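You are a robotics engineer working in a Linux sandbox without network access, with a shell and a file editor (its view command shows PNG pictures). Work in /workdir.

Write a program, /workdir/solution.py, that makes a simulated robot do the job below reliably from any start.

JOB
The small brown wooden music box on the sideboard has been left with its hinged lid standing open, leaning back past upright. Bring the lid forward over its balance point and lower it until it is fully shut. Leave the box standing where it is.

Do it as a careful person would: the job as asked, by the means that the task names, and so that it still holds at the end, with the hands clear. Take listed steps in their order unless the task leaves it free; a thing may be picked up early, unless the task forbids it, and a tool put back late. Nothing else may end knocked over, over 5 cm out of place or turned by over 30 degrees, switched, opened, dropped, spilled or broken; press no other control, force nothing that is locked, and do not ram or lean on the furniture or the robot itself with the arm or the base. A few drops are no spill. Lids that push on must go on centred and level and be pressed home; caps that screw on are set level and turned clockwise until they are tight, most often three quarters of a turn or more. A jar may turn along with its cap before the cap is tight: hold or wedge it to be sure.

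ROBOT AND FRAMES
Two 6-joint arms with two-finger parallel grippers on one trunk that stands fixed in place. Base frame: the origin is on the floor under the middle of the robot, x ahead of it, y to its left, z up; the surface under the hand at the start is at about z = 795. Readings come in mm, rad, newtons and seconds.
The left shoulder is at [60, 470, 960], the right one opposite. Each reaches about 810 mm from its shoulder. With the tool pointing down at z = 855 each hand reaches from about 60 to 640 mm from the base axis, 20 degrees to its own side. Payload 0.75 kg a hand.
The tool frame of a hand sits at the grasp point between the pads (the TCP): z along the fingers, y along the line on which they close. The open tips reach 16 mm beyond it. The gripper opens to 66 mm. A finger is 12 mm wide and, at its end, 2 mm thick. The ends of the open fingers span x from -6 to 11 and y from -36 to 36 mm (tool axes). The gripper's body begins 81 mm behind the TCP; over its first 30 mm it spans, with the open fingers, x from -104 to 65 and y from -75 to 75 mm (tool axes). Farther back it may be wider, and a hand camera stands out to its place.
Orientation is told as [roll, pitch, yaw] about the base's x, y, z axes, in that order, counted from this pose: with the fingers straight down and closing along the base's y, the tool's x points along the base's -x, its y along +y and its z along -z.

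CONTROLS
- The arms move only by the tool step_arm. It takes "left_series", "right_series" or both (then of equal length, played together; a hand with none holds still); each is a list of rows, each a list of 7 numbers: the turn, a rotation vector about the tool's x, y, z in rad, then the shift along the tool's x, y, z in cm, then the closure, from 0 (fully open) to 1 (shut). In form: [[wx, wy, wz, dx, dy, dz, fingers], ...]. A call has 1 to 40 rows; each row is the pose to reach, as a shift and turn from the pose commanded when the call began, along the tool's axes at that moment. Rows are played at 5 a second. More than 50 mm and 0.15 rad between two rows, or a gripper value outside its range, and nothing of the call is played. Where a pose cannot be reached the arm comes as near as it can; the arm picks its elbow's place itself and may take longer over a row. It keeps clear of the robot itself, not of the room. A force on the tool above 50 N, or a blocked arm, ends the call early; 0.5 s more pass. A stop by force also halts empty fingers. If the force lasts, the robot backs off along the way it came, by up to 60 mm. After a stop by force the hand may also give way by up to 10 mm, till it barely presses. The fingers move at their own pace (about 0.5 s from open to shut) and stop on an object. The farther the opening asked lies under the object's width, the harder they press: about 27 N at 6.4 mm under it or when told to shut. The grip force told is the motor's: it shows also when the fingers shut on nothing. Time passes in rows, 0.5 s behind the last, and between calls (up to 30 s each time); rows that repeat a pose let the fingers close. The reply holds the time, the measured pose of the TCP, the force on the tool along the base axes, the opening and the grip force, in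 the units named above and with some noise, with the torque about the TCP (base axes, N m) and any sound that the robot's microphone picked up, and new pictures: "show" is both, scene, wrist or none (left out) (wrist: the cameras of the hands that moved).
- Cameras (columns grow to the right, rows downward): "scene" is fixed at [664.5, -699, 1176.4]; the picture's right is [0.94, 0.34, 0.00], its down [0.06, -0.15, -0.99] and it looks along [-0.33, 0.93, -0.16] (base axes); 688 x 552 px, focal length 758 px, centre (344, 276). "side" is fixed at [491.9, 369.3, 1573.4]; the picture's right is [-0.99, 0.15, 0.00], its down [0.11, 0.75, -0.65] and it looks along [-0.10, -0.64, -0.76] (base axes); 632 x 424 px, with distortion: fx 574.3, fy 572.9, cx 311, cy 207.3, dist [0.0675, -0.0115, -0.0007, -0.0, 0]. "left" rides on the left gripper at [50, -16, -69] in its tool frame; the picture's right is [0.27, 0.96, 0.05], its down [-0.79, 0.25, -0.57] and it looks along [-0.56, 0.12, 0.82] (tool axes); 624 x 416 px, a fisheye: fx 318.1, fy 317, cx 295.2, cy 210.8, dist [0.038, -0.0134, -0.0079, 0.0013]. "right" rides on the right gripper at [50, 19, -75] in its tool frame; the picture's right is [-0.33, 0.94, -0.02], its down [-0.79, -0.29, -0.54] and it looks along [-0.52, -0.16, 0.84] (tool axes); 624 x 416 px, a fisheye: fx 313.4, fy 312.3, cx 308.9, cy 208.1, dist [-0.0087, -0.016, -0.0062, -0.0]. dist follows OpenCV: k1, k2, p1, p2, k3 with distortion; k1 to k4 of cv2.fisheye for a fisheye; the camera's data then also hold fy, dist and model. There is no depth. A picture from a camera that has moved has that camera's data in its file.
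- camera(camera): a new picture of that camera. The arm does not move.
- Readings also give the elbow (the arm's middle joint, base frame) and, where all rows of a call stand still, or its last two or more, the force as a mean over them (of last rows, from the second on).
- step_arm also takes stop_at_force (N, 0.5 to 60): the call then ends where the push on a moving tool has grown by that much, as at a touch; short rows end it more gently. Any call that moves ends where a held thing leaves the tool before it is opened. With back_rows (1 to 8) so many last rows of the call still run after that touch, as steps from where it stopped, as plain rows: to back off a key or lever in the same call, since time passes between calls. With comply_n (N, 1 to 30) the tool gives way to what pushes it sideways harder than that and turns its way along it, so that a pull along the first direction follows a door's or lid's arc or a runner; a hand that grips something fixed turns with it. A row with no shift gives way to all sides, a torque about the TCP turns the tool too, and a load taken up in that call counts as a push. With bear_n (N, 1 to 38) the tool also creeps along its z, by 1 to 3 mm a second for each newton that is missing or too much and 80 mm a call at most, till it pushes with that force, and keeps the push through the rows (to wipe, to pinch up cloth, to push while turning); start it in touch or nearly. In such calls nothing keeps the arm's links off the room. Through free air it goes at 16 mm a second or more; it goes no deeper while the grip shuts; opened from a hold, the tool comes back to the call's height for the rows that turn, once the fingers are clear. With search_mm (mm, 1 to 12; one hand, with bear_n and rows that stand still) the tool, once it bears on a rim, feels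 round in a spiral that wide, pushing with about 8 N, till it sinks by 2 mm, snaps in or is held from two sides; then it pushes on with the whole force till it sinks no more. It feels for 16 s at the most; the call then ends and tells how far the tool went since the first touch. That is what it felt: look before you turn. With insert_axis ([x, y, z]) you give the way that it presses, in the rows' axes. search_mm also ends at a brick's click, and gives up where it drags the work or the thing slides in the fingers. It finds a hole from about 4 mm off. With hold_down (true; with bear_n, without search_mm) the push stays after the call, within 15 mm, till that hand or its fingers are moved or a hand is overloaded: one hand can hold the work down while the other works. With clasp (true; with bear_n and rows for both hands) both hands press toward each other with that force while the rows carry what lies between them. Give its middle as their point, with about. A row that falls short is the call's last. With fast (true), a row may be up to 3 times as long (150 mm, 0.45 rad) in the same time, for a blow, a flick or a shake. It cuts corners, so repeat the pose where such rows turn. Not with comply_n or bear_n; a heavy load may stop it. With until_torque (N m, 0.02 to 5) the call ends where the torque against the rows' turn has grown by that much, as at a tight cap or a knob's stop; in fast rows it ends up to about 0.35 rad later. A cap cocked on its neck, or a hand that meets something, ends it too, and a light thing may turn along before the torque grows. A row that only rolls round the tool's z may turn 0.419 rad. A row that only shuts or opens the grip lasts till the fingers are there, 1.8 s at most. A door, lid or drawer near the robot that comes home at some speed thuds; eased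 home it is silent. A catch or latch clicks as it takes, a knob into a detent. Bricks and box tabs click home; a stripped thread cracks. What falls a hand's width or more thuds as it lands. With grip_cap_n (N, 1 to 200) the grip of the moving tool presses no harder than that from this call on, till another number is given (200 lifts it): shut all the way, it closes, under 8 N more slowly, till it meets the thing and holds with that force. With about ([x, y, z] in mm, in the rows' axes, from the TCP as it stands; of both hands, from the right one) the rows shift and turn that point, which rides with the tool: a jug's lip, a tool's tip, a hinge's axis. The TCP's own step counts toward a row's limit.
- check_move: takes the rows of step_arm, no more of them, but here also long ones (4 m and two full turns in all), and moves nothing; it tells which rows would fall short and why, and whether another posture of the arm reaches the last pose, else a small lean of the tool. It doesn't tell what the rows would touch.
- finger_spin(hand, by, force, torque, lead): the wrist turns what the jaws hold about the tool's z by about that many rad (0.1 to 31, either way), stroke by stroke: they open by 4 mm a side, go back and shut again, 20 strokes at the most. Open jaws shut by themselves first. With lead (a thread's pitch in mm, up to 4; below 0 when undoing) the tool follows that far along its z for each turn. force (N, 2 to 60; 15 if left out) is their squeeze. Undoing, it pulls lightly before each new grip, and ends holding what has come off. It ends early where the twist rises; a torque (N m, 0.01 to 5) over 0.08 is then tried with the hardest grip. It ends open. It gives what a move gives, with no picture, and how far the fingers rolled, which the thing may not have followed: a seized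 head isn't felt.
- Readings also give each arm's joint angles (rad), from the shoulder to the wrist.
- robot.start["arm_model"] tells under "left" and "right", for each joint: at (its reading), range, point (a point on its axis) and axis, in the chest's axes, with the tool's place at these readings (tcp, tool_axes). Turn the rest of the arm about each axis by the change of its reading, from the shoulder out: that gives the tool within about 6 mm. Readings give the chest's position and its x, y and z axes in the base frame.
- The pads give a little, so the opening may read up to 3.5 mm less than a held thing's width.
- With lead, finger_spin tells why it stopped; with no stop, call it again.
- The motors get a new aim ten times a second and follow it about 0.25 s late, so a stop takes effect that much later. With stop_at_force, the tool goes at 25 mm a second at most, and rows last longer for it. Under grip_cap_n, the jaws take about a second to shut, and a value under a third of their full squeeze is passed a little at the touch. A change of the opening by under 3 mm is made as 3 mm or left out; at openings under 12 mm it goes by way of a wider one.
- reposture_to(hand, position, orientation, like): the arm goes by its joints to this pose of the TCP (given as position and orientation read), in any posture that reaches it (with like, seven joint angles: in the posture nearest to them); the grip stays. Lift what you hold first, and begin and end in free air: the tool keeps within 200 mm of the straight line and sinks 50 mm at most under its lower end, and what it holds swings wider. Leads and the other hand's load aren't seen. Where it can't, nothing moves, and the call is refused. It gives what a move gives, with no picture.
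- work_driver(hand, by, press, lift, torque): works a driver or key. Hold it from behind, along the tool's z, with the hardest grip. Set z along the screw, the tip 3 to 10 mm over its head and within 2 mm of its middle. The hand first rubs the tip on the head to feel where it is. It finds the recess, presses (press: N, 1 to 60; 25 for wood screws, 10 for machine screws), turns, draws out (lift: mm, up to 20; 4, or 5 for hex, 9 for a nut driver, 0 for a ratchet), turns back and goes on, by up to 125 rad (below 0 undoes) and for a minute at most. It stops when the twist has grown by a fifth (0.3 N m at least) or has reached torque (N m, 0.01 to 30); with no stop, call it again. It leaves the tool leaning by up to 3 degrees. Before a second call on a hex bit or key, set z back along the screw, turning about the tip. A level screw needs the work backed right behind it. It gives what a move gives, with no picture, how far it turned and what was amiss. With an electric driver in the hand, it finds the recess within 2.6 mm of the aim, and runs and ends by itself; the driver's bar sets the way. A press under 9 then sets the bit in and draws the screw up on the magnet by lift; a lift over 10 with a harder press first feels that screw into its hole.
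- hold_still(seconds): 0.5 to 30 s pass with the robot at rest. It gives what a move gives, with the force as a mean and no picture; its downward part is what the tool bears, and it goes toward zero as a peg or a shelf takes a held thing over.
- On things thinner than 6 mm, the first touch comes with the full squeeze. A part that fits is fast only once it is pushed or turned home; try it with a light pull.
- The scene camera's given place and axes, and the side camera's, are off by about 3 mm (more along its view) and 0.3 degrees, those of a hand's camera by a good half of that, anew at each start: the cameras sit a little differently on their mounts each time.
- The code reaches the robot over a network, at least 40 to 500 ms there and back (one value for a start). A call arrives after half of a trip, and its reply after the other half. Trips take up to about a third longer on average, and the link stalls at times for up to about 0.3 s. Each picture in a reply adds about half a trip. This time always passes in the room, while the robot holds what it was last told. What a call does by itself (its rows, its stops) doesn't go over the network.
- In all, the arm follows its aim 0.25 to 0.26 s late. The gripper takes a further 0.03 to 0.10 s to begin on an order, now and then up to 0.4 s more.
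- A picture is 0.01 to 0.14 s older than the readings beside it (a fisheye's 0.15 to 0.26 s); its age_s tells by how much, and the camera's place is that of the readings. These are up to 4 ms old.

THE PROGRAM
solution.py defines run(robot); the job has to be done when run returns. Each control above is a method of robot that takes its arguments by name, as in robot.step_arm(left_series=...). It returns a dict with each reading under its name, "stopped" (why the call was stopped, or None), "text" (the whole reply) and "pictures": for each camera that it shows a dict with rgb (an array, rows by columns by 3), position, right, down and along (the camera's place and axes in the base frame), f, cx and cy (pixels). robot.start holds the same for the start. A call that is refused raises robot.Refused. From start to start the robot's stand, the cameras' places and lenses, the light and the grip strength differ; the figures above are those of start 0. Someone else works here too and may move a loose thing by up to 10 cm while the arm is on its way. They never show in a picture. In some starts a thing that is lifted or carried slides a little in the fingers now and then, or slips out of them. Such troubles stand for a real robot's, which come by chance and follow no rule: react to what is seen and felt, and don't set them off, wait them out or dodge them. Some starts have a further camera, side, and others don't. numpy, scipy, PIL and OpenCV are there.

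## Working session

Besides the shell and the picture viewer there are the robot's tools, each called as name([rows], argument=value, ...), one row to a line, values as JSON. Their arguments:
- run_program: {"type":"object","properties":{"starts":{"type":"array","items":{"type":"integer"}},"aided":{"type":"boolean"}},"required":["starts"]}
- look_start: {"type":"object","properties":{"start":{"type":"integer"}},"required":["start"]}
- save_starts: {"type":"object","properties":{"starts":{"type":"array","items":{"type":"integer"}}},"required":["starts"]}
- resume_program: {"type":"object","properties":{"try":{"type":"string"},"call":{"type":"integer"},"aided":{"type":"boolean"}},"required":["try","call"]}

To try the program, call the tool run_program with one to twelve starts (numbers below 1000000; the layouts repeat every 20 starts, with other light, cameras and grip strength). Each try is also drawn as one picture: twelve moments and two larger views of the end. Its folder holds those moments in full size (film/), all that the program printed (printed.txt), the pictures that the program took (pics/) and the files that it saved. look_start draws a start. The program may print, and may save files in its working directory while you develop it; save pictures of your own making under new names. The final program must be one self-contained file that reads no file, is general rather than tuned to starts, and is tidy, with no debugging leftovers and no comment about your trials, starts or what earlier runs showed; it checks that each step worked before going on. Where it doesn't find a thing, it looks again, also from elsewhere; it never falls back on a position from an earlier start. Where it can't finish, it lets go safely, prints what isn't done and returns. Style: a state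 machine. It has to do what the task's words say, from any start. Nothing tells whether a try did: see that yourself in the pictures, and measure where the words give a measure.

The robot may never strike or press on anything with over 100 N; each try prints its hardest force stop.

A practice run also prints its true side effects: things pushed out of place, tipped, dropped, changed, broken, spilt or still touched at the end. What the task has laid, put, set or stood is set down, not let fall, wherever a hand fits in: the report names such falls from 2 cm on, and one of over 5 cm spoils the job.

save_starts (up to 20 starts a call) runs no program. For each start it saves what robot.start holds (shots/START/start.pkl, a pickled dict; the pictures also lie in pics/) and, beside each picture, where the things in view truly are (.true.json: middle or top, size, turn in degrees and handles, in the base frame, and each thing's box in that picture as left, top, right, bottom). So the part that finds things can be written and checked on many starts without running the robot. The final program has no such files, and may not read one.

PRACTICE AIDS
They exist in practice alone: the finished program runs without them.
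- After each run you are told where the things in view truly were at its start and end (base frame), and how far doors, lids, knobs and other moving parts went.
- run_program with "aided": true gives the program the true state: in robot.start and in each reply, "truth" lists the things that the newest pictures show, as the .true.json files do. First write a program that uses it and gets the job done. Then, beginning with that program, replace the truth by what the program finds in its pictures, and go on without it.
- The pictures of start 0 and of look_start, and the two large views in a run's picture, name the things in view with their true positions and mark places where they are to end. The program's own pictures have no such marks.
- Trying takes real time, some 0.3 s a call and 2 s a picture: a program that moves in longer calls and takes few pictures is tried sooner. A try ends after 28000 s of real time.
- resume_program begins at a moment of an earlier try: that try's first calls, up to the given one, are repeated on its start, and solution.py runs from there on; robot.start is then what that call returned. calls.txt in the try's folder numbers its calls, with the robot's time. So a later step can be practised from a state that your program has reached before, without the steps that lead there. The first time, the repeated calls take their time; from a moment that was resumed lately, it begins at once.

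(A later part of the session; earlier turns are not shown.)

run_program(starts=[510,511,512,513,514,515,516,517,518,519])

```text
start 510: the program ran to its end; ended at 175 s after 127 calls; force stops 0; side effects: none; picture: runs/024_start510/film.png
truly, at the start (base frame, mm): music box lid middle [502.0, 6.0, 911.0], turned to 100.0 degrees (shut 0.0, open 100.0); music box crank middle [443.0, -86.0, 808.0], turned to 0.0 degrees (shut 0.0, open 360.0); music box drum middle [458.0, 12.0, 831.0], turned to 0.0 degrees (shut 0.0, open 360.0); music box middle [441.0, 15.0, 820.0], turned -98.0 degrees; east sideboard drawer middle [414.0, -42.0, 665.0], slid to 0.0 (shut 0.0, open 290.0); framed print middle [562.0, 357.0, 883.0], turned -63.0 degrees; preserve jar lid middle [654.0, 219.0, 874.0], turned 163.0 degrees
truly, at the end (base frame, mm): music box lid middle [436.0, 16.0, 866.0], turned to -0.0 degrees (shut 0.0, open 100.0); music box crank middle [443.0, -86.0, 808.0], turned to -0.0 degrees (shut 0.0, open 360.0); framed print middle [562.0, 357.0, 883.0], turned -63.0 degrees; music box middle [441.0, 15.0, 820.0], turned -98.0 degrees; preserve jar lid middle [654.0, 219.0, 874.0], turned 163.0 degrees
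truly, parts that move: music box lid turns from 0 (shut) to 100 (open) degrees: 100 at the start, -0 to 100 on the way, -0 at the end; music box crank turns from 0 (shut) to 360 (open) degrees: 0 at the start, 0 to 0 on the way, -0 at the end; music box drum turns from 0 (shut) to 360 (open) degrees: 0 at the start, 0 to 0 on the way, -0 at the end; east sideboard drawer slides from 0 (shut) to 290 (open) mm: 0 at the start, 0 to 0 on the way, 0 at the end
The box is at [457.  13. 867.], its lid at 100 degrees.
Done: the lid is shut.

start 511: the program ran to its end; ended at 156 s after 117 calls; force stops 0; side effects: none; picture: runs/024_start511/film.png
truly, at the start (base frame, mm): music box lid middle [537.0, 41.0, 942.0], turned to 92.5 degrees (shut 0.0, open 100.0); music box drum middle [505.0, 21.0, 860.0], turned to 0.0 degrees (shut 0.0, open 360.0); music box middle [490.0, 12.0, 849.0], turned -58.0 degrees; music box crank middle [557.0, -63.0, 838.0], turned to -0.0 degrees (shut 0.0, open 360.0); framed print middle [602.0, 374.0, 916.0], turned -96.0 degrees; preserve jar lid middle [640.0, 218.0, 907.0], turned 151.0 degrees; dye jar lid middle [644.0, -199.0, 927.0], turned -38.0 degrees; preserve jar middle [640.0, 218.0, 860.0], turned 151.0 degrees; east sideboard drawer middle [449.0, -34.0, 691.0], slid to 0.0 (shut 0.0, open 299.0); dye jar middle [644.0, -199.0, 871.0], turned -38.0 degrees
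truly, at the end (base frame, mm): music box lid middle [487.0, 9.0, 895.0], turned to -0.0 degrees (shut 0.0, open 100.0); dye jar lid middle [644.0, -199.0, 927.0], turned -38.0 degrees; music box drum middle [506.0, 21.0, 860.0], turned to -0.0 degrees (shut 0.0, open 360.0); framed print middle [602.0, 374.0, 916.0], turned -96.0 degrees; preserve jar lid middle [640.0, 218.0, 907.0], turned 151.0 degrees; music box middle [491.0, 12.0, 849.0], turned -58.0 degrees; music box crank middle [557.0, -63.0, 838.0], turned to -0.0 degrees (shut 0.0, open 360.0); dye jar middle [644.0, -199.0, 871.0], turned -38.0 degrees; preserve jar middle [640.0, 218.0, 860.0], turned 151.0 degrees
truly, parts that move: music box lid turns from 0 (shut) to 100 (open) degrees: 92.5 at the start, -0 to 92.5 on the way, -0 at the end; music box drum turns from 0 (shut) to 360 (open) degrees: 0 at the start, 0 to 0 on the way, -0 at the end; music box crank turns from 0 (shut) to 360 (open) degrees: -0 at the start, -0 to -0 on the way, -0 at the end; east sideboard drawer slides from 0 (shut) to 299 (open) mm: 0 at the start, 0 to 0 on the way, 0 at the end
The box is at [499.  16. 882.], its lid at 92 degrees.
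Done: the lid is shut.

start 512: the program ran to its end; ended at 144 s after 123 calls; force stops 0; side effects: none; picture: runs/024_start512/film.png
truly, at the start (base frame, mm): music box lid middle [506.0, -7.0, 858.0], turned to 93.4 degrees (shut 0.0, open 100.0); music box crank middle [466.0, -97.0, 763.0], turned to -0.0 degrees (shut 0.0, open 360.0); music box drum middle [471.0, -5.0, 784.0], turned to 0.0 degrees (shut 0.0, open 360.0); music box middle [455.0, -4.0, 774.0], turned -94.0 degrees; east sideboard drawer middle [416.0, -47.0, 632.0], slid to 0.0 (shut 0.0, open 272.0); framed print middle [552.0, 339.0, 836.0], turned -131.0 degrees
truly, at the end (base frame, mm): music box lid middle [451.0, -4.0, 815.0], turned to -0.0 degrees (shut 0.0, open 100.0); music box crank middle [466.0, -97.0, 763.0], turned to -0.0 degrees (shut 0.0, open 360.0); framed print middle [552.0, 339.0, 836.0], turned -131.0 degrees; music box middle [455.0, -4.0, 774.0], turned -94.0 degrees; preserve jar lid middle [643.0, 195.0, 847.0], turned 61.0 degrees
truly, parts that move: music box lid turns from 0 (shut) to 100 (open) degrees: 93.4 at the start, -0 to 93.4 on the way, -0 at the end; music box crank turns from 0 (shut) to 360 (open) degrees: -0 at the start, -0 to -0 on the way, -0 at the end; music box drum turns from 0 (shut) to 360 (open) degrees: 0 at the start, 0 to 0 on the way, 0 at the end; east sideboard drawer slides from 0 (shut) to 272 (open) mm: 0 at the start, 0 to 0 on the way, 0 at the end
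The box is at [471.  -3. 815.], its lid at 93 degrees.
Done: the lid is shut.

start 513: the program ran to its end; ended at 188 s after 129 calls; force stops 0; side effects: none; picture: runs/024_start513/film.png
truly, at the start (base frame, mm): music box lid middle [527.0, -33.0, 928.0], turned to 100.0 degrees (shut 0.0, open 100.0); music box drum middle [482.0, -30.0, 845.0], turned to 0.0 degrees (shut 0.0, open 360.0); music box middle [463.0, -29.0, 834.0], turned -94.0 degrees; framed print middle [546.0, 357.0, 899.0], turned -100.0 degrees; music box crank middle [475.0, -133.0, 821.0], turned to -0.0 degrees (shut 0.0, open 360.0)
truly, at the end (base frame, mm): music box lid middle [459.0, -28.0, 880.0], turned to -0.0 degrees (shut 0.0, open 100.0); music box crank middle [475.0, -133.0, 821.0], turned to -0.0 degrees (shut 0.0, open 360.0); framed print middle [546.0, 357.0, 899.0], turned -100.0 degrees; music box middle [463.0, -29.0, 834.0], turned -94.0 degrees
truly, parts that move: music box lid turns from 0 (shut) to 100 (open) degrees: 100 at the start, -0 to 100 on the way, -0 at the end; music box drum turns from 0 (shut) to 360 (open) degrees: 0 at the start, -0.1 to 0 on the way, -0.1 at the end; music box crank turns from 0 (shut) to 360 (open) degrees: -0 at the start, -0 to -0 on the way, -0 at the end
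The box is at [479. -24. 880.], its lid at 100 degrees.
Done: the lid is shut.

start 514: the program ran to its end; ended at 151 s after 125 calls; force stops 0; side effects: none; picture: runs/024_start514/film.png
truly, at the start (base frame, mm): music box lid middle [555.0, 57.0, 919.0], turned to 100.0 degrees (shut 0.0, open 100.0); music box drum middle [513.0, 71.0, 838.0], turned to 0.0 degrees (shut 0.0, open 360.0); music box middle [496.0, 77.0, 827.0], turned -109.0 degrees; music box crank middle [479.0, -25.0, 815.0], turned to 0.0 degrees (shut 0.0, open 360.0); framed print middle [581.0, 425.0, 893.0], turned -138.0 degrees; east sideboard drawer middle [472.0, 14.0, 670.0], slid to 0.0 (shut 0.0, open 297.0)
truly, at the end (base frame, mm): music box lid middle [491.0, 79.0, 872.0], turned to -0.0 degrees (shut 0.0, open 100.0); music box crank middle [479.0, -25.0, 815.0], turned to -0.0 degrees (shut 0.0, open 360.0); music box middle [495.0, 77.0, 827.0], turned -109.0 degrees; framed print middle [581.0, 425.0, 893.0], turned -138.0 degrees
truly, parts that move: music box lid turns from 0 (shut) to 100 (open) degrees: 100 at the start, -0 to 100 on the way, -0 at the end; music box drum turns from 0 (shut) to 360 (open) degrees: 0 at the start, -0.2 to 0.1 on the way, -0.2 at the end; music box crank turns from 0 (shut) to 360 (open) degrees: 0 at the start, 0 to 0 on the way, -0 at the end; east sideboard drawer slides from 0 (shut) to 297 (open) mm: 0 at the start, 0 to 0 on the way, 0 at the end
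The box is at [510.  73. 863.], its lid at 100 degrees.
Done: the lid is shut.

start 515: the program ran to its end; ended at 135 s after 123 calls; force stops 0; side effects: none; picture: runs/024_start515/film.png
truly, at the start (base frame, mm): music box lid middle [500.0, -15.0, 850.0], turned to 100.0 degrees (shut 0.0, open 100.0); music box drum middle [463.0, -33.0, 775.0], turned to 0.0 degrees (shut 0.0, open 360.0); music box crank middle [504.0, -115.0, 754.0], turned to 0.0 degrees (shut 0.0, open 360.0); music box middle [449.0, -40.0, 765.0], turned -64.0 degrees; preserve jar lid middle [600.0, -330.0, 836.0], turned 158.0 degrees; framed print middle [525.0, 299.0, 825.0], turned -129.0 degrees; preserve jar middle [600.0, -330.0, 783.0], turned 158.0 degrees
truly, at the end (base frame, mm): music box lid middle [445.0, -42.0, 808.0], turned to -0.0 degrees (shut 0.0, open 100.0); framed print middle [525.0, 299.0, 825.0], turned -129.0 degrees; music box drum middle [463.0, -33.0, 775.0], turned to 0.1 degrees (shut 0.0, open 360.0); music box middle [449.0, -41.0, 765.0], turned -64.0 degrees; music box crank middle [504.0, -116.0, 754.0], turned to -0.0 degrees (shut 0.0, open 360.0); preserve jar lid middle [600.0, -330.0, 836.0], turned 158.0 degrees
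truly, parts that move: music box lid turns from 0 (shut) to 100 (open) degrees: 100 at the start, -0 to 100 on the way, -0 at the end; music box drum turns from 0 (shut) to 360 (open) degrees: 0 at the start, -0.1 to 0.1 on the way, 0.1 at the end; music box crank turns from 0 (shut) to 360 (open) degrees: 0 at the start, 0 to 0 on the way, -0 at the end; east sideboard drawer slides from 0 (shut) to 274 (open) mm: 0 at the start, 0 to 0 on the way, 0 at the end
The box is at [461. -37. 803.], its lid at 100 degrees.
Done: the lid is shut.

start 516: the program ran to its end; ended at 113 s after 122 calls; force stops 0; side effects: none; picture: runs/024_start516/film.png
truly, at the start (base frame, mm): music box lid middle [540.0, 181.0, 953.0], turned to 100.0 degrees (shut 0.0, open 100.0); music box drum middle [509.0, 147.0, 871.0], turned to 0.0 degrees (shut 0.0, open 360.0); music box middle [497.0, 134.0, 860.0], turned -42.0 degrees; framed print middle [545.0, 516.0, 929.0], turned -37.0 degrees; lid middle [642.0, 348.0, 987.0], turned 46.0 degrees; coffee jar middle [642.0, 348.0, 909.0], turned 46.0 degrees; music box crank middle [586.0, 78.0, 848.0], turned to 0.0 degrees (shut 0.0, open 360.0); east sideboard drawer middle [474.0, 66.0, 701.0], slid to 0.0 (shut 0.0, open 303.0)
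truly, at the end (base frame, mm): music box lid middle [494.0, 130.0, 905.0], turned to -0.0 degrees (shut 0.0, open 100.0); lid middle [642.0, 348.0, 987.0], turned 46.0 degrees; framed print middle [545.0, 516.0, 929.0], turned -37.0 degrees; music box drum middle [509.0, 147.0, 871.0], turned to 0.0 degrees (shut 0.0, open 360.0); music box middle [497.0, 134.0, 860.0], turned -42.0 degrees; coffee jar middle [642.0, 348.0, 909.0], turned 46.0 degrees; music box crank middle [586.0, 78.0, 848.0], turned to -0.0 degrees (shut 0.0, open 360.0)
truly, parts that move: music box lid turns from 0 (shut) to 100 (open) degrees: 100 at the start, -0 to 100 on the way, -0 at the end; music box drum turns from 0 (shut) to 360 (open) degrees: 0 at the start, 0 to 0 on the way, 0 at the end; music box crank turns from 0 (shut) to 360 (open) degrees: 0 at the start, 0 to 0 on the way, -0 at the end; east sideboard drawer slides from 0 (shut) to 303 (open) mm: 0 at the start, 0 to 0 on the way, 0 at the end
The box is at [506. 145. 896.], its lid at 99 degrees.
Done: the lid is shut.

start 517: the program ran to its end; ended at 185 s after 121 calls; force stops 0; side effects: none; picture: runs/024_start517/film.png
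truly, at the start (base frame, mm): music box lid middle [580.0, -47.0, 947.0], turned to 93.2 degrees (shut 0.0, open 100.0); music box crank middle [507.0, -133.0, 838.0], turned to -0.0 degrees (shut 0.0, open 360.0); music box middle [525.0, -28.0, 851.0], turned -110.0 degrees; music box drum middle [542.0, -34.0, 862.0], turned to 0.0 degrees (shut 0.0, open 360.0); book middle [642.0, -292.0, 906.0], turned -57.0 degrees; framed print middle [619.0, 347.0, 917.0], turned -89.0 degrees
truly, at the end (base frame, mm): music box lid middle [520.0, -26.0, 897.0], turned to -0.0 degrees (shut 0.0, open 100.0); music box crank middle [507.0, -133.0, 838.0], turned to -0.0 degrees (shut 0.0, open 360.0); book middle [642.0, -292.0, 906.0], turned -57.0 degrees; music box middle [525.0, -28.0, 851.0], turned -110.0 degrees; framed print middle [619.0, 347.0, 917.0], turned -89.0 degrees; preserve jar lid middle [706.0, -121.0, 907.0], turned -151.0 degrees; lid middle [703.0, 118.0, 924.0], turned 24.0 degrees
truly, parts that move: music box lid turns from 0 (shut) to 100 (open) degrees: 93.2 at the start, -0 to 93.2 on the way, -0 at the end; music box crank turns from 0 (shut) to 360 (open) degrees: -0 at the start, -0 to -0 on the way, -0 at the end; music box drum turns from 0 (shut) to 360 (open) degrees: 0 at the start, 0 to 0 on the way, 0 at the end; east sideboard drawer slides from 0 (shut) to 299 (open) mm: 0 at the start, 0 to 0 on the way, 0 at the end
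The box is at [543. -35. 897.], its lid at 93 degrees.
Done: the lid is shut.

start 518: the program ran to its end; ended at 106 s after 113 calls; force stops 0; side effects: none; picture: runs/024_start518/film.png
truly, at the start (base frame, mm): music box lid middle [509.0, 168.0, 934.0], turned to 92.2 degrees (shut 0.0, open 100.0); music box drum middle [487.0, 138.0, 851.0], turned to 0.0 degrees (shut 0.0, open 360.0); music box middle [476.0, 123.0, 840.0], turned -36.0 degrees; framed print middle [546.0, 487.0, 905.0], turned -142.0 degrees; yarn cone middle [618.0, 318.0, 881.0], turned 176.0 degrees; music box crank middle [569.0, 78.0, 828.0], turned to -0.0 degrees (shut 0.0, open 360.0); east sideboard drawer middle [462.0, 63.0, 684.0], slid to 0.0 (shut 0.0, open 294.0); preserve jar lid middle [692.0, 10.0, 917.0], turned 121.0 degrees
truly, at the end (base frame, mm): music box lid middle [474.0, 119.0, 886.0], turned to -0.0 degrees (shut 0.0, open 100.0); music box drum middle [487.0, 137.0, 851.0], turned to -0.0 degrees (shut 0.0, open 360.0); music box middle [477.0, 123.0, 840.0], turned -36.0 degrees; framed print middle [546.0, 487.0, 905.0], turned -142.0 degrees; yarn cone middle [618.0, 318.0, 881.0], turned 176.0 degrees
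truly, parts that move: music box lid turns from 0 (shut) to 100 (open) degrees: 92.2 at the start, -0 to 92.2 on the way, -0 at the end; music box drum turns from 0 (shut) to 360 (open) degrees: 0 at the start, 0 to 0 on the way, -0 at the end; music box crank turns from 0 (shut) to 360 (open) degrees: -0 at the start, -0 to -0 on the way, -0 at the end; east sideboard drawer slides from 0 (shut) to 294 (open) mm: 0 at the start, 0 to 0 on the way, 0 at the end
The box is at [488. 129. 881.], its lid at 92 degrees.
Done: the lid is shut.

start 519: the program ran to its end; ended at 135 s after 120 calls; force stops 0; side effects: none; picture: runs/024_start519/film.png
truly, at the start (base frame, mm): music box lid middle [498.0, -60.0, 826.0], turned to 100.0 degrees (shut 0.0, open 100.0); music box drum middle [465.0, -38.0, 754.0], turned to 0.0 degrees (shut 0.0, open 360.0); music box middle [452.0, -29.0, 745.0], turned -123.0 degrees; framed print middle [539.0, 279.0, 803.0], turned -106.0 degrees; music box crank middle [416.0, -112.0, 734.0], turned to 0.0 degrees (shut 0.0, open 360.0); preserve jar lid middle [588.0, -324.0, 795.0], turned 9.0 degrees; preserve jar middle [588.0, -324.0, 754.0], turned 9.0 degrees
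truly, at the end (base frame, mm): music box lid middle [449.0, -27.0, 785.0], turned to -0.0 degrees (shut 0.0, open 100.0); framed print middle [539.0, 279.0, 803.0], turned -106.0 degrees; music box crank middle [416.0, -112.0, 734.0], turned to -0.0 degrees (shut 0.0, open 360.0); music box middle [452.0, -29.0, 745.0], turned -123.0 degrees; preserve jar lid middle [588.0, -324.0, 795.0], turned 9.0 degrees; preserve jar middle [588.0, -324.0, 754.0], turned 9.0 degrees
truly, parts that move: music box lid turns from 0 (shut) to 100 (open) degrees: 100 at the start, -0 to 100 on the way, -0 at the end; music box drum turns from 0 (shut) to 360 (open) degrees: 0 at the start, 0 to 0 on the way, -0 at the end; music box crank turns from 0 (shut) to 360 (open) degrees: 0 at the start, 0 to 0 on the way, -0 at the end; east sideboard drawer slides from 0 (shut) to 262 (open) mm: 0 at the start, 0 to 0 on the way, 0 at the end
The box is at [462. -39. 782.], its lid at 98 degrees.
Done: the lid is shut.
```

View /workdir/runs/023_start313/film.png

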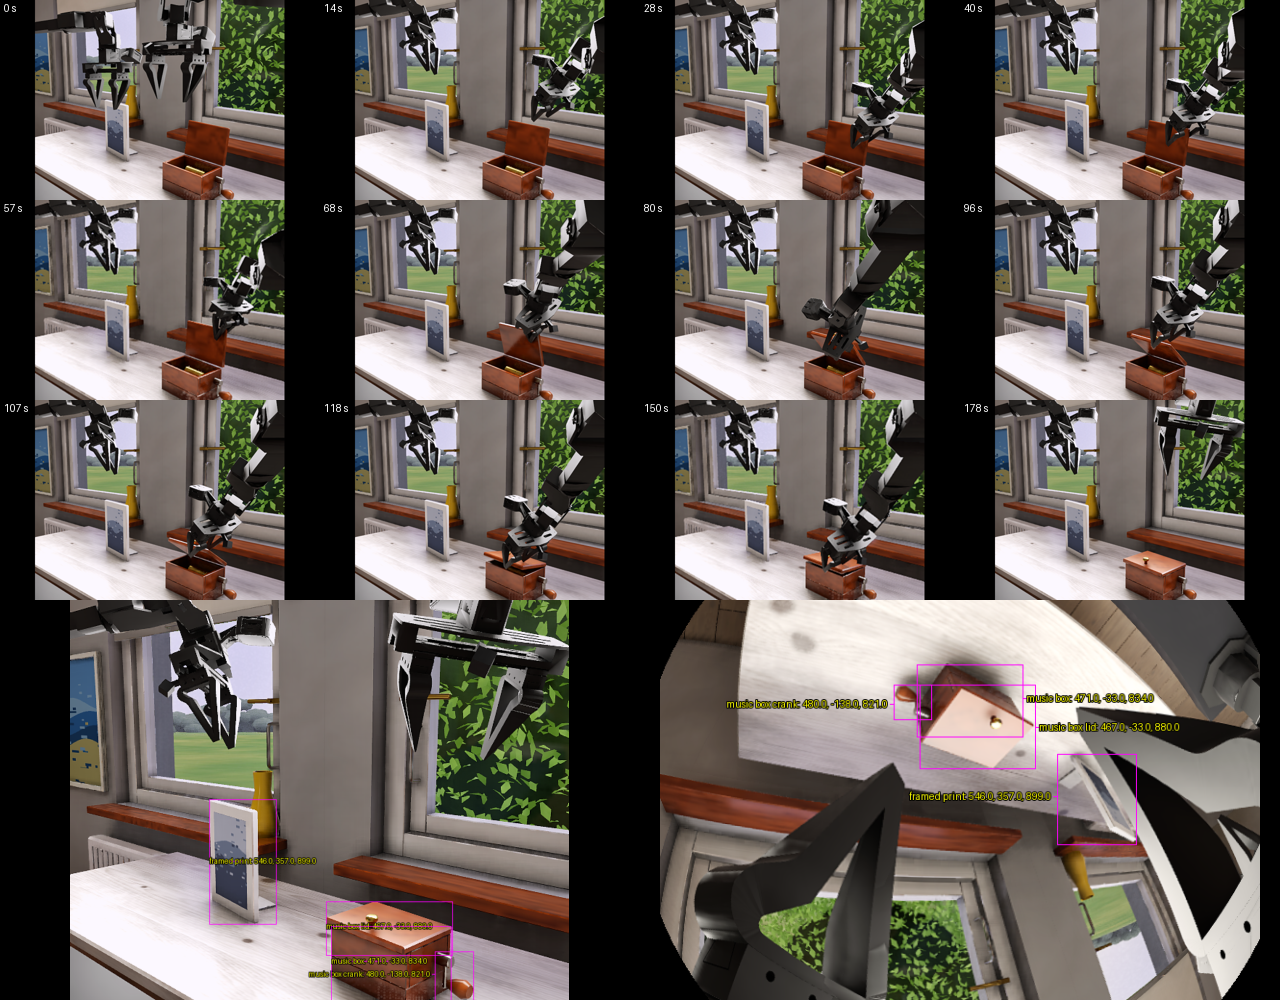

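run_program(starts=[1040,7321,15502,28463,41004,56785,73126,99907,123468,250009,377770,481231])

```text
start 1040: the program ran to its end; ended at 237 s after 164 calls; force stops 0; side effects: none; picture: runs/025_start1040/film.png
truly, at the start (base frame, mm): music box lid middle [566.0, -66.0, 927.0], turned to 100.0 degrees (shut 0.0, open 100.0); music box drum middle [525.0, -51.0, 847.0], turned to 0.0 degrees (shut 0.0, open 360.0); music box middle [509.0, -45.0, 835.0], turned -111.0 degrees; music box crank middle [491.0, -143.0, 824.0], turned to 0.0 degrees (shut 0.0, open 360.0); framed print middle [620.0, 316.0, 901.0], turned -59.0 degrees
truly, at the end (base frame, mm): music box lid middle [506.0, -48.0, 882.0], turned to -0.0 degrees (shut 0.0, open 100.0); music box crank middle [493.0, -147.0, 824.0], turned to -0.0 degrees (shut 0.0, open 360.0); framed print middle [620.0, 316.0, 901.0], turned -59.0 degrees; music box middle [510.0, -49.0, 835.0], turned -110.0 degrees
truly, parts that move: music box lid turns from 0 (shut) to 100 (open) degrees: 100 at the start, -0 to 100 on the way, -0 at the end; music box drum turns from 0 (shut) to 360 (open) degrees: 0 at the start, -0.1 to 0 on the way, -0.1 at the end; music box crank turns from 0 (shut) to 360 (open) degrees: 0 at the start, 0 to 0 on the way, -0 at the end; east sideboard drawer slides from 0 (shut) to 297 (open) mm: 0 at the start, 0 to 0 on the way, 0 at the end
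The box is at [522. -51. 882.], its lid at 100 degrees.
The box slides along, so the lid is taken between the fingers.
Done: the lid is shut.

start 7321: the program ran to its end; ended at 137 s after 127 calls; force stops 0; side effects: none; picture: runs/025_start7321/film.png
truly, at the start (base frame, mm): music box lid middle [539.0, 41.0, 846.0], turned to 100.0 degrees (shut 0.0, open 100.0); music box crank middle [469.0, -32.0, 751.0], turned to 0.0 degrees (shut 0.0, open 360.0); framed print middle [523.0, 405.0, 821.0], turned -47.0 degrees; music box drum middle [500.0, 54.0, 772.0], turned to 0.0 degrees (shut 0.0, open 360.0); music box middle [485.0, 60.0, 762.0], turned -110.0 degrees
truly, at the end (base frame, mm): music box lid middle [481.0, 61.0, 804.0], turned to -0.0 degrees (shut 0.0, open 100.0); music box crank middle [469.0, -32.0, 751.0], turned to -0.0 degrees (shut 0.0, open 360.0); framed print middle [523.0, 405.0, 821.0], turned -47.0 degrees; music box middle [485.0, 60.0, 762.0], turned -110.0 degrees
truly, parts that move: music box lid turns from 0 (shut) to 100 (open) degrees: 100 at the start, -0 to 100 on the way, -0 at the end; music box crank turns from 0 (shut) to 360 (open) degrees: 0 at the start, 0 to 0 on the way, -0 at the end; music box drum turns from 0 (shut) to 360 (open) degrees: 0 at the start, 0 to 0 on the way, -0 at the end; east sideboard drawer slides from 0 (shut) to 270 (open) mm: 0 at the start, 0 to 0 on the way, 0 at the end
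The box is at [498.  57. 801.], its lid at 100 degrees.
Done: the lid is shut.

start 15502: the program ran to its end; ended at 109 s after 120 calls; force stops 0; side effects: none; picture: runs/025_start15502/film.png
truly, at the start (base frame, mm): music box lid middle [485.0, -51.0, 944.0], turned to 100.0 degrees (shut 0.0, open 100.0); music box crank middle [372.0, -67.0, 838.0], turned to -0.0 degrees (shut 0.0, open 360.0); music box drum middle [461.0, -12.0, 862.0], turned to 0.0 degrees (shut 0.0, open 360.0); music box middle [451.0, 3.0, 850.0], turned -148.0 degrees; framed print middle [581.0, 358.0, 917.0], turned -114.0 degrees; juice bottle middle [671.0, 139.0, 941.0], turned 30.0 degrees; east sideboard drawer middle [421.0, -44.0, 692.0], slid to 0.0 (shut 0.0, open 299.0)
truly, at the end (base frame, mm): music box lid middle [449.0, 7.0, 897.0], turned to -0.0 degrees (shut 0.0, open 100.0); music box crank middle [372.0, -67.0, 838.0], turned to 0.0 degrees (shut 0.0, open 360.0); music box middle [451.0, 3.0, 850.0], turned -148.0 degrees; framed print middle [581.0, 358.0, 917.0], turned -114.0 degrees; juice bottle middle [671.0, 139.0, 941.0], turned 30.0 degrees
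truly, parts that move: music box lid turns from 0 (shut) to 100 (open) degrees: 100 at the start, -0 to 100 on the way, -0 at the end; music box crank turns from 0 (shut) to 360 (open) degrees: -0 at the start, -0 to -0 on the way, 0 at the end; music box drum turns from 0 (shut) to 360 (open) degrees: 0 at the start, 0 to 0 on the way, 0 at the end; east sideboard drawer slides from 0 (shut) to 299 (open) mm: 0 at the start, 0 to 0 on the way, 0 at the end
The box is at [459. -15. 894.], its lid at 99 degrees.
Done: the lid is shut.

start 28463: the program ran to its end; ended at 122 s after 119 calls; force stops 0; side effects: none; picture: runs/025_start28463/film.png
truly, at the start (base frame, mm): music box lid middle [550.0, -66.0, 947.0], turned to 92.9 degrees (shut 0.0, open 100.0); music box crank middle [446.0, -92.0, 842.0], turned to -0.0 degrees (shut 0.0, open 360.0); music box drum middle [529.0, -35.0, 864.0], turned to 0.0 degrees (shut 0.0, open 360.0); music box middle [518.0, -20.0, 853.0], turned -145.0 degrees
truly, at the end (base frame, mm): music box lid middle [516.0, -16.0, 899.0], turned to -0.0 degrees (shut 0.0, open 100.0); music box crank middle [446.0, -92.0, 842.0], turned to -0.0 degrees (shut 0.0, open 360.0); music box middle [518.0, -20.0, 853.0], turned -145.0 degrees; framed print middle [645.0, 345.0, 921.0], turned -35.0 degrees
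truly, parts that move: music box lid turns from 0 (shut) to 100 (open) degrees: 92.9 at the start, -0 to 92.9 on the way, -0 at the end; music box crank turns from 0 (shut) to 360 (open) degrees: -0 at the start, -0 to -0 on the way, -0 at the end; music box drum turns from 0 (shut) to 360 (open) degrees: 0 at the start, 0 to 0.1 on the way, 0.1 at the end; east sideboard drawer slides from 0 (shut) to 300 (open) mm: 0 at the start, 0 to 0 on the way, 0 at the end
The box is at [529. -30. 894.], its lid at 93 degrees.
Done: the lid is shut.

start 41004: the program ran to its end; ended at 136 s after 116 calls; force stops 0; side effects: none; picture: runs/025_start41004/film.png
truly, at the start (base frame, mm): music box lid middle [491.0, -43.0, 847.0], turned to 93.0 degrees (shut 0.0, open 100.0); lid middle [614.0, -309.0, 821.0], turned 110.0 degrees; music box crank middle [419.0, -105.0, 753.0], turned to -0.0 degrees (shut 0.0, open 360.0); music box drum middle [461.0, -27.0, 773.0], turned to 0.0 degrees (shut 0.0, open 360.0); blueberry jam jar middle [614.0, -309.0, 775.0], turned 110.0 degrees; music box middle [447.0, -19.0, 763.0], turned -118.0 degrees; framed print middle [538.0, 297.0, 822.0], turned -50.0 degrees; east sideboard drawer middle [413.0, -72.0, 620.0], slid to 0.0 (shut 0.0, open 268.0)
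truly, at the end (base frame, mm): music box lid middle [444.0, -17.0, 805.0], turned to -0.0 degrees (shut 0.0, open 100.0); music box crank middle [419.0, -105.0, 753.0], turned to -0.0 degrees (shut 0.0, open 360.0); framed print middle [538.0, 297.0, 822.0], turned -50.0 degrees; music box middle [447.0, -19.0, 763.0], turned -118.0 degrees; lid middle [614.0, -309.0, 821.0], turned 110.0 degrees
truly, parts that move: music box lid turns from 0 (shut) to 100 (open) degrees: 93 at the start, -0 to 93 on the way, -0 at the end; music box crank turns from 0 (shut) to 360 (open) degrees: -0 at the start, -0 to -0 on the way, -0 at the end; music box drum turns from 0 (shut) to 360 (open) degrees: 0 at the start, 0 to 0 on the way, -0 at the end; east sideboard drawer slides from 0 (shut) to 268 (open) mm: 0 at the start, 0 to 0 on the way, 0 at the end
The box is at [458. -29. 793.], its lid at 93 degrees.
Done: the lid is shut.

start 56785: the program ran to its end; ended at 134 s after 125 calls; force stops 0; side effects: none; picture: runs/025_start56785/film.png
truly, at the start (base frame, mm): music box lid middle [510.0, 60.0, 836.0], turned to 100.0 degrees (shut 0.0, open 100.0); framed print middle [510.0, 349.0, 814.0], turned -79.0 degrees; music box drum middle [480.0, 36.0, 765.0], turned to 0.0 degrees (shut 0.0, open 360.0); music box middle [467.0, 26.0, 755.0], turned -52.0 degrees; music box crank middle [534.0, -33.0, 745.0], turned to 0.0 degrees (shut 0.0, open 360.0); preserve jar lid middle [646.0, -262.0, 806.0], turned 78.0 degrees; preserve jar middle [646.0, -262.0, 765.0], turned 78.0 degrees
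truly, at the end (base frame, mm): music box lid middle [464.0, 24.0, 796.0], turned to -0.0 degrees (shut 0.0, open 100.0); framed print middle [510.0, 349.0, 814.0], turned -79.0 degrees; music box drum middle [480.0, 36.0, 765.0], turned to 0.2 degrees (shut 0.0, open 360.0); music box middle [467.0, 26.0, 755.0], turned -52.0 degrees; music box crank middle [534.0, -33.0, 745.0], turned to -0.0 degrees (shut 0.0, open 360.0); preserve jar lid middle [646.0, -262.0, 806.0], turned 78.0 degrees
truly, parts that move: music box lid turns from 0 (shut) to 100 (open) degrees: 100 at the start, -0 to 100 on the way, -0 at the end; music box drum turns from 0 (shut) to 360 (open) degrees: 0 at the start, 0 to 0.2 on the way, 0.2 at the end; music box crank turns from 0 (shut) to 360 (open) degrees: 0 at the start, 0 to 0 on the way, -0 at the end; east sideboard drawer slides from 0 (shut) to 266 (open) mm: 0 at the start, 0 to 0 on the way, 0 at the end; east gable window catch turns from 0 (shut) to 90 (open) degrees: -0 at the start, -0 to -0 on the way, -0 at the end
The box is at [478.  36. 800.], its lid at 100 degrees.
Done: the lid is shut.

start 73126: the program ran to its end; ended at 115 s after 117 calls; force stops 0; side effects: none; picture: runs/025_start73126/film.png
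truly, at the start (base frame, mm): music box lid middle [543.0, -40.0, 908.0], turned to 100.0 degrees (shut 0.0, open 100.0); music box crank middle [444.0, -86.0, 807.0], turned to 0.0 degrees (shut 0.0, open 360.0); music box drum middle [510.0, -11.0, 829.0], turned to 0.0 degrees (shut 0.0, open 360.0); music box middle [497.0, 1.0, 819.0], turned -131.0 degrees; preserve jar lid middle [655.0, -158.0, 896.0], turned 48.0 degrees; preserve jar lid middle [674.0, 162.0, 896.0], turned 142.0 degrees; framed print middle [571.0, 357.0, 884.0], turned -137.0 degrees; preserve jar middle [655.0, -158.0, 841.0], turned 48.0 degrees; preserve jar middle [674.0, 162.0, 841.0], turned 142.0 degrees; east sideboard drawer middle [454.0, -41.0, 668.0], slid to 0.0 (shut 0.0, open 288.0)
truly, at the end (base frame, mm): music box lid middle [494.0, 4.0, 862.0], turned to -0.0 degrees (shut 0.0, open 100.0); music box crank middle [444.0, -86.0, 807.0], turned to -0.0 degrees (shut 0.0, open 360.0); preserve jar lid middle [655.0, -158.0, 896.0], turned 48.0 degrees; framed print middle [571.0, 357.0, 884.0], turned -137.0 degrees; music box middle [497.0, 1.0, 819.0], turned -131.0 degrees; preserve jar lid middle [674.0, 162.0, 896.0], turned 142.0 degrees; preserve jar middle [655.0, -158.0, 841.0], turned 48.0 degrees; preserve jar middle [674.0, 162.0, 841.0], turned 142.0 degrees
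truly, parts that move: music box lid turns from 0 (shut) to 100 (open) degrees: 100 at the start, -0 to 100 on the way, -0 at the end; music box crank turns from 0 (shut) to 360 (open) degrees: 0 at the start, 0 to 0 on the way, -0 at the end; music box drum turns from 0 (shut) to 360 (open) degrees: 0 at the start, 0 to 0 on the way, -0 at the end; east sideboard drawer slides from 0 (shut) to 288 (open) mm: 0 at the start, 0 to 0 on the way, 0 at the end
The box is at [509. -12. 855.], its lid at 99 degrees.
Done: the lid is shut.

start 99907: the program ran to its end; ended at 120 s after 127 calls; force stops 0; side effects: none; picture: runs/025_start99907/film.png
truly, at the start (base frame, mm): music box lid middle [498.0, -52.0, 831.0], turned to 100.0 degrees (shut 0.0, open 100.0); music box crank middle [433.0, -126.0, 739.0], turned to 0.0 degrees (shut 0.0, open 360.0); music box drum middle [460.0, -40.0, 759.0], turned to 0.0 degrees (shut 0.0, open 360.0); framed print middle [527.0, 290.0, 810.0], turned -38.0 degrees; music box middle [445.0, -35.0, 749.0], turned -107.0 degrees; east sideboard drawer middle [401.0, -74.0, 609.0], slid to 0.0 (shut 0.0, open 268.0)
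truly, at the end (base frame, mm): music box lid middle [441.0, -34.0, 789.0], turned to -0.0 degrees (shut 0.0, open 100.0); framed print middle [527.0, 290.0, 810.0], turned -38.0 degrees; music box crank middle [433.0, -126.0, 739.0], turned to -0.0 degrees (shut 0.0, open 360.0); music box middle [445.0, -35.0, 749.0], turned -107.0 degrees
truly, parts that move: music box lid turns from 0 (shut) to 100 (open) degrees: 100 at the start, 0 to 100 on the way, -0 at the end; music box crank turns from 0 (shut) to 360 (open) degrees: 0 at the start, 0 to 0 on the way, -0 at the end; music box drum turns from 0 (shut) to 360 (open) degrees: 0 at the start, 0 to 0 on the way, -0 at the end; east sideboard drawer slides from 0 (shut) to 268 (open) mm: 0 at the start, 0 to 0 on the way, 0 at the end
The box is at [456. -38. 786.], its lid at 100 degrees.
Done: the lid is shut.

start 123468: the program ran to its end; ended at 185 s after 125 calls; force stops 0; side effects: none; picture: runs/025_start123468/film.png
truly, at the start (base frame, mm): music box lid middle [540.0, 91.0, 905.0], turned to 100.0 degrees (shut 0.0, open 100.0); music box drum middle [511.0, 59.0, 825.0], turned to 0.0 degrees (shut 0.0, open 360.0); music box middle [499.0, 47.0, 814.0], turned -43.0 degrees; music box crank middle [582.0, -8.0, 802.0], turned to 0.0 degrees (shut 0.0, open 360.0); preserve jar lid middle [665.0, -153.0, 889.0], turned 2.0 degrees; preserve jar middle [665.0, -153.0, 833.0], turned 2.0 degrees; framed print middle [550.0, 439.0, 877.0], turned -123.0 degrees; preserve jar lid middle [678.0, 158.0, 889.0], turned 92.0 degrees; east sideboard drawer middle [465.0, 5.0, 658.0], slid to 0.0 (shut 0.0, open 291.0); preserve jar middle [678.0, 158.0, 833.0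], turned 92.0 degrees
truly, at the end (base frame, mm): music box lid middle [497.0, 43.0, 860.0], turned to -0.0 degrees (shut 0.0, open 100.0); music box drum middle [512.0, 59.0, 825.0], turned to -0.2 degrees (shut 0.0, open 360.0); preserve jar lid middle [665.0, -153.0, 889.0], turned 2.0 degrees; framed print middle [550.0, 439.0, 877.0], turned -123.0 degrees; music box middle [500.0, 46.0, 814.0], turned -43.0 degrees; preserve jar lid middle [678.0, 158.0, 889.0], turned 92.0 degrees; music box crank middle [583.0, -8.0, 802.0], turned to -0.0 degrees (shut 0.0, open 360.0); preserve jar middle [665.0, -153.0, 833.0], turned 2.0 degrees
truly, parts that move: music box lid turns from 0 (shut) to 100 (open) degrees: 100 at the start, -0 to 100 on the way, -0 at the end; music box drum turns from 0 (shut) to 360 (open) degrees: 0 at the start, -0.3 to 0 on the way, -0.2 at the end; music box crank turns from 0 (shut) to 360 (open) degrees: 0 at the start, 0 to 0 on the way, -0 at the end; east sideboard drawer slides from 0 (shut) to 291 (open) mm: 0 at the start, 0 to 0 on the way, 0 at the end
The box is at [510.  54. 861.], its lid at 100 degrees.
Done: the lid is shut.

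start 250009: the program ran to its end; ended at 178 s after 117 calls; force stops 0; side effects: none; picture: runs/025_start250009/film.png
truly, at the start (base frame, mm): music box lid middle [524.0, -58.0, 920.0], turned to 92.9 degrees (shut 0.0, open 100.0); framed print middle [557.0, 325.0, 894.0], turned -47.0 degrees; music box crank middle [450.0, -131.0, 818.0], turned to -0.0 degrees (shut 0.0, open 360.0); music box drum middle [491.0, -43.0, 840.0], turned to 0.0 degrees (shut 0.0, open 360.0); music box middle [475.0, -35.0, 829.0], turned -115.0 degrees; juice bottle middle [665.0, 88.0, 918.0], turned 151.0 degrees; washing-up liquid middle [650.0, -244.0, 907.0], turned -39.0 degrees; east sideboard drawer middle [432.0, -80.0, 674.0], slid to 0.0 (shut 0.0, open 292.0)
truly, at the end (base frame, mm): music box lid middle [471.0, -33.0, 874.0], turned to -0.0 degrees (shut 0.0, open 100.0); music box crank middle [450.0, -130.0, 818.0], turned to -0.0 degrees (shut 0.0, open 360.0); framed print middle [557.0, 325.0, 894.0], turned -47.0 degrees; music box middle [475.0, -35.0, 829.0], turned -115.0 degrees; juice bottle middle [665.0, 88.0, 918.0], turned 151.0 degrees; washing-up liquid middle [650.0, -244.0, 907.0], turned -39.0 degrees
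truly, parts that move: music box lid turns from 0 (shut) to 100 (open) degrees: 92.9 at the start, -0 to 92.9 on the way, -0 at the end; music box crank turns from 0 (shut) to 360 (open) degrees: -0 at the start, -0 to -0 on the way, -0 at the end; music box drum turns from 0 (shut) to 360 (open) degrees: 0 at the start, 0 to 0 on the way, -0 at the end; east sideboard drawer slides from 0 (shut) to 292 (open) mm: 0 at the start, 0 to 0 on the way, 0 at the end
The box is at [489. -43. 863.], its lid at 93 degrees.
Done: the lid is shut.

start 377770: the program ran to its end; ended at 153 s after 126 calls; force stops 0; side effects: none; picture: runs/025_start377770/film.png
truly, at the start (base frame, mm): music box lid middle [502.0, 6.0, 911.0], turned to 100.0 degrees (shut 0.0, open 100.0); music box drum middle [458.0, 12.0, 831.0], turned to 0.0 degrees (shut 0.0, open 360.0); music box crank middle [443.0, -86.0, 808.0], turned to 0.0 degrees (shut 0.0, open 360.0); music box middle [441.0, 15.0, 820.0], turned -98.0 degrees; framed print middle [562.0, 357.0, 883.0], turned -63.0 degrees; preserve jar lid middle [654.0, 219.0, 874.0], turned 163.0 degrees; preserve jar middle [654.0, 219.0, 829.0], turned 163.0 degrees
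truly, at the end (base frame, mm): music box lid middle [435.0, 14.0, 866.0], turned to -0.0 degrees (shut 0.0, open 100.0); music box crank middle [443.0, -87.0, 808.0], turned to -0.0 degrees (shut 0.0, open 360.0); framed print middle [562.0, 357.0, 883.0], turned -63.0 degrees; music box middle [440.0, 14.0, 820.0], turned -98.0 degrees; preserve jar lid middle [654.0, 219.0, 874.0], turned 163.0 degrees
truly, parts that move: music box lid turns from 0 (shut) to 100 (open) degrees: 100 at the start, -0 to 100 on the way, -0 at the end; music box drum turns from 0 (shut) to 360 (open) degrees: 0 at the start, 0 to 0 on the way, 0 at the end; music box crank turns from 0 (shut) to 360 (open) degrees: 0 at the start, 0 to 0 on the way, -0 at the end; east sideboard drawer slides from 0 (shut) to 290 (open) mm: 0 at the start, 0 to 0 on the way, 0 at the end
The box is at [456.  10. 863.], its lid at 100 degrees.
Done: the lid is shut.

start 481231: the program ran to its end; ended at 148 s after 123 calls; force stops 0; side effects: none; picture: runs/025_start481231/film.png
truly, at the start (base frame, mm): music box lid middle [537.0, 41.0, 942.0], turned to 92.5 degrees (shut 0.0, open 100.0); music box drum middle [505.0, 21.0, 860.0], turned to 0.0 degrees (shut 0.0, open 360.0); music box middle [490.0, 12.0, 849.0], turned -58.0 degrees; music box crank middle [557.0, -63.0, 838.0], turned to -0.0 degrees (shut 0.0, open 360.0); dye jar lid middle [644.0, -199.0, 927.0], turned -38.0 degrees; preserve jar lid middle [640.0, 218.0, 907.0], turned 151.0 degrees; framed print middle [602.0, 374.0, 916.0], turned -96.0 degrees; east sideboard drawer middle [449.0, -34.0, 691.0], slid to 0.0 (shut 0.0, open 299.0); dye jar middle [644.0, -199.0, 871.0], turned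 -38.0 degrees; preserve jar middle [640.0, 218.0, 860.0], turned 151.0 degrees
truly, at the end (base frame, mm): music box lid middle [486.0, 10.0, 895.0], turned to -0.0 degrees (shut 0.0, open 100.0); dye jar lid middle [644.0, -199.0, 927.0], turned -38.0 degrees; music box drum middle [505.0, 21.0, 860.0], turned to -0.0 degrees (shut 0.0, open 360.0); music box middle [490.0, 12.0, 849.0], turned -58.0 degrees; framed print middle [602.0, 374.0, 916.0], turned -96.0 degrees; music box crank middle [557.0, -63.0, 838.0], turned to 0.0 degrees (shut 0.0, open 360.0); preserve jar lid middle [640.0, 218.0, 907.0], turned 151.0 degrees; dye jar middle [644.0, -199.0, 871.0], turned -38.0 degrees; preserve jar middle [640.0, 218.0, 860.0], turned 151.0 degrees
truly, parts that move: music box lid turns from 0 (shut) to 100 (open) degrees: 92.5 at the start, -0 to 92.5 on the way, -0 at the end; music box drum turns from 0 (shut) to 360 (open) degrees: 0 at the start, 0 to 0 on the way, -0 at the end; music box crank turns from 0 (shut) to 360 (open) degrees: -0 at the start, -0 to -0 on the way, 0 at the end; east sideboard drawer slides from 0 (shut) to 299 (open) mm: 0 at the start, 0 to 0 on the way, 0 at the end
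The box is at [500.  20. 890.], its lid at 95 degrees.
Done: the lid is shut.
```

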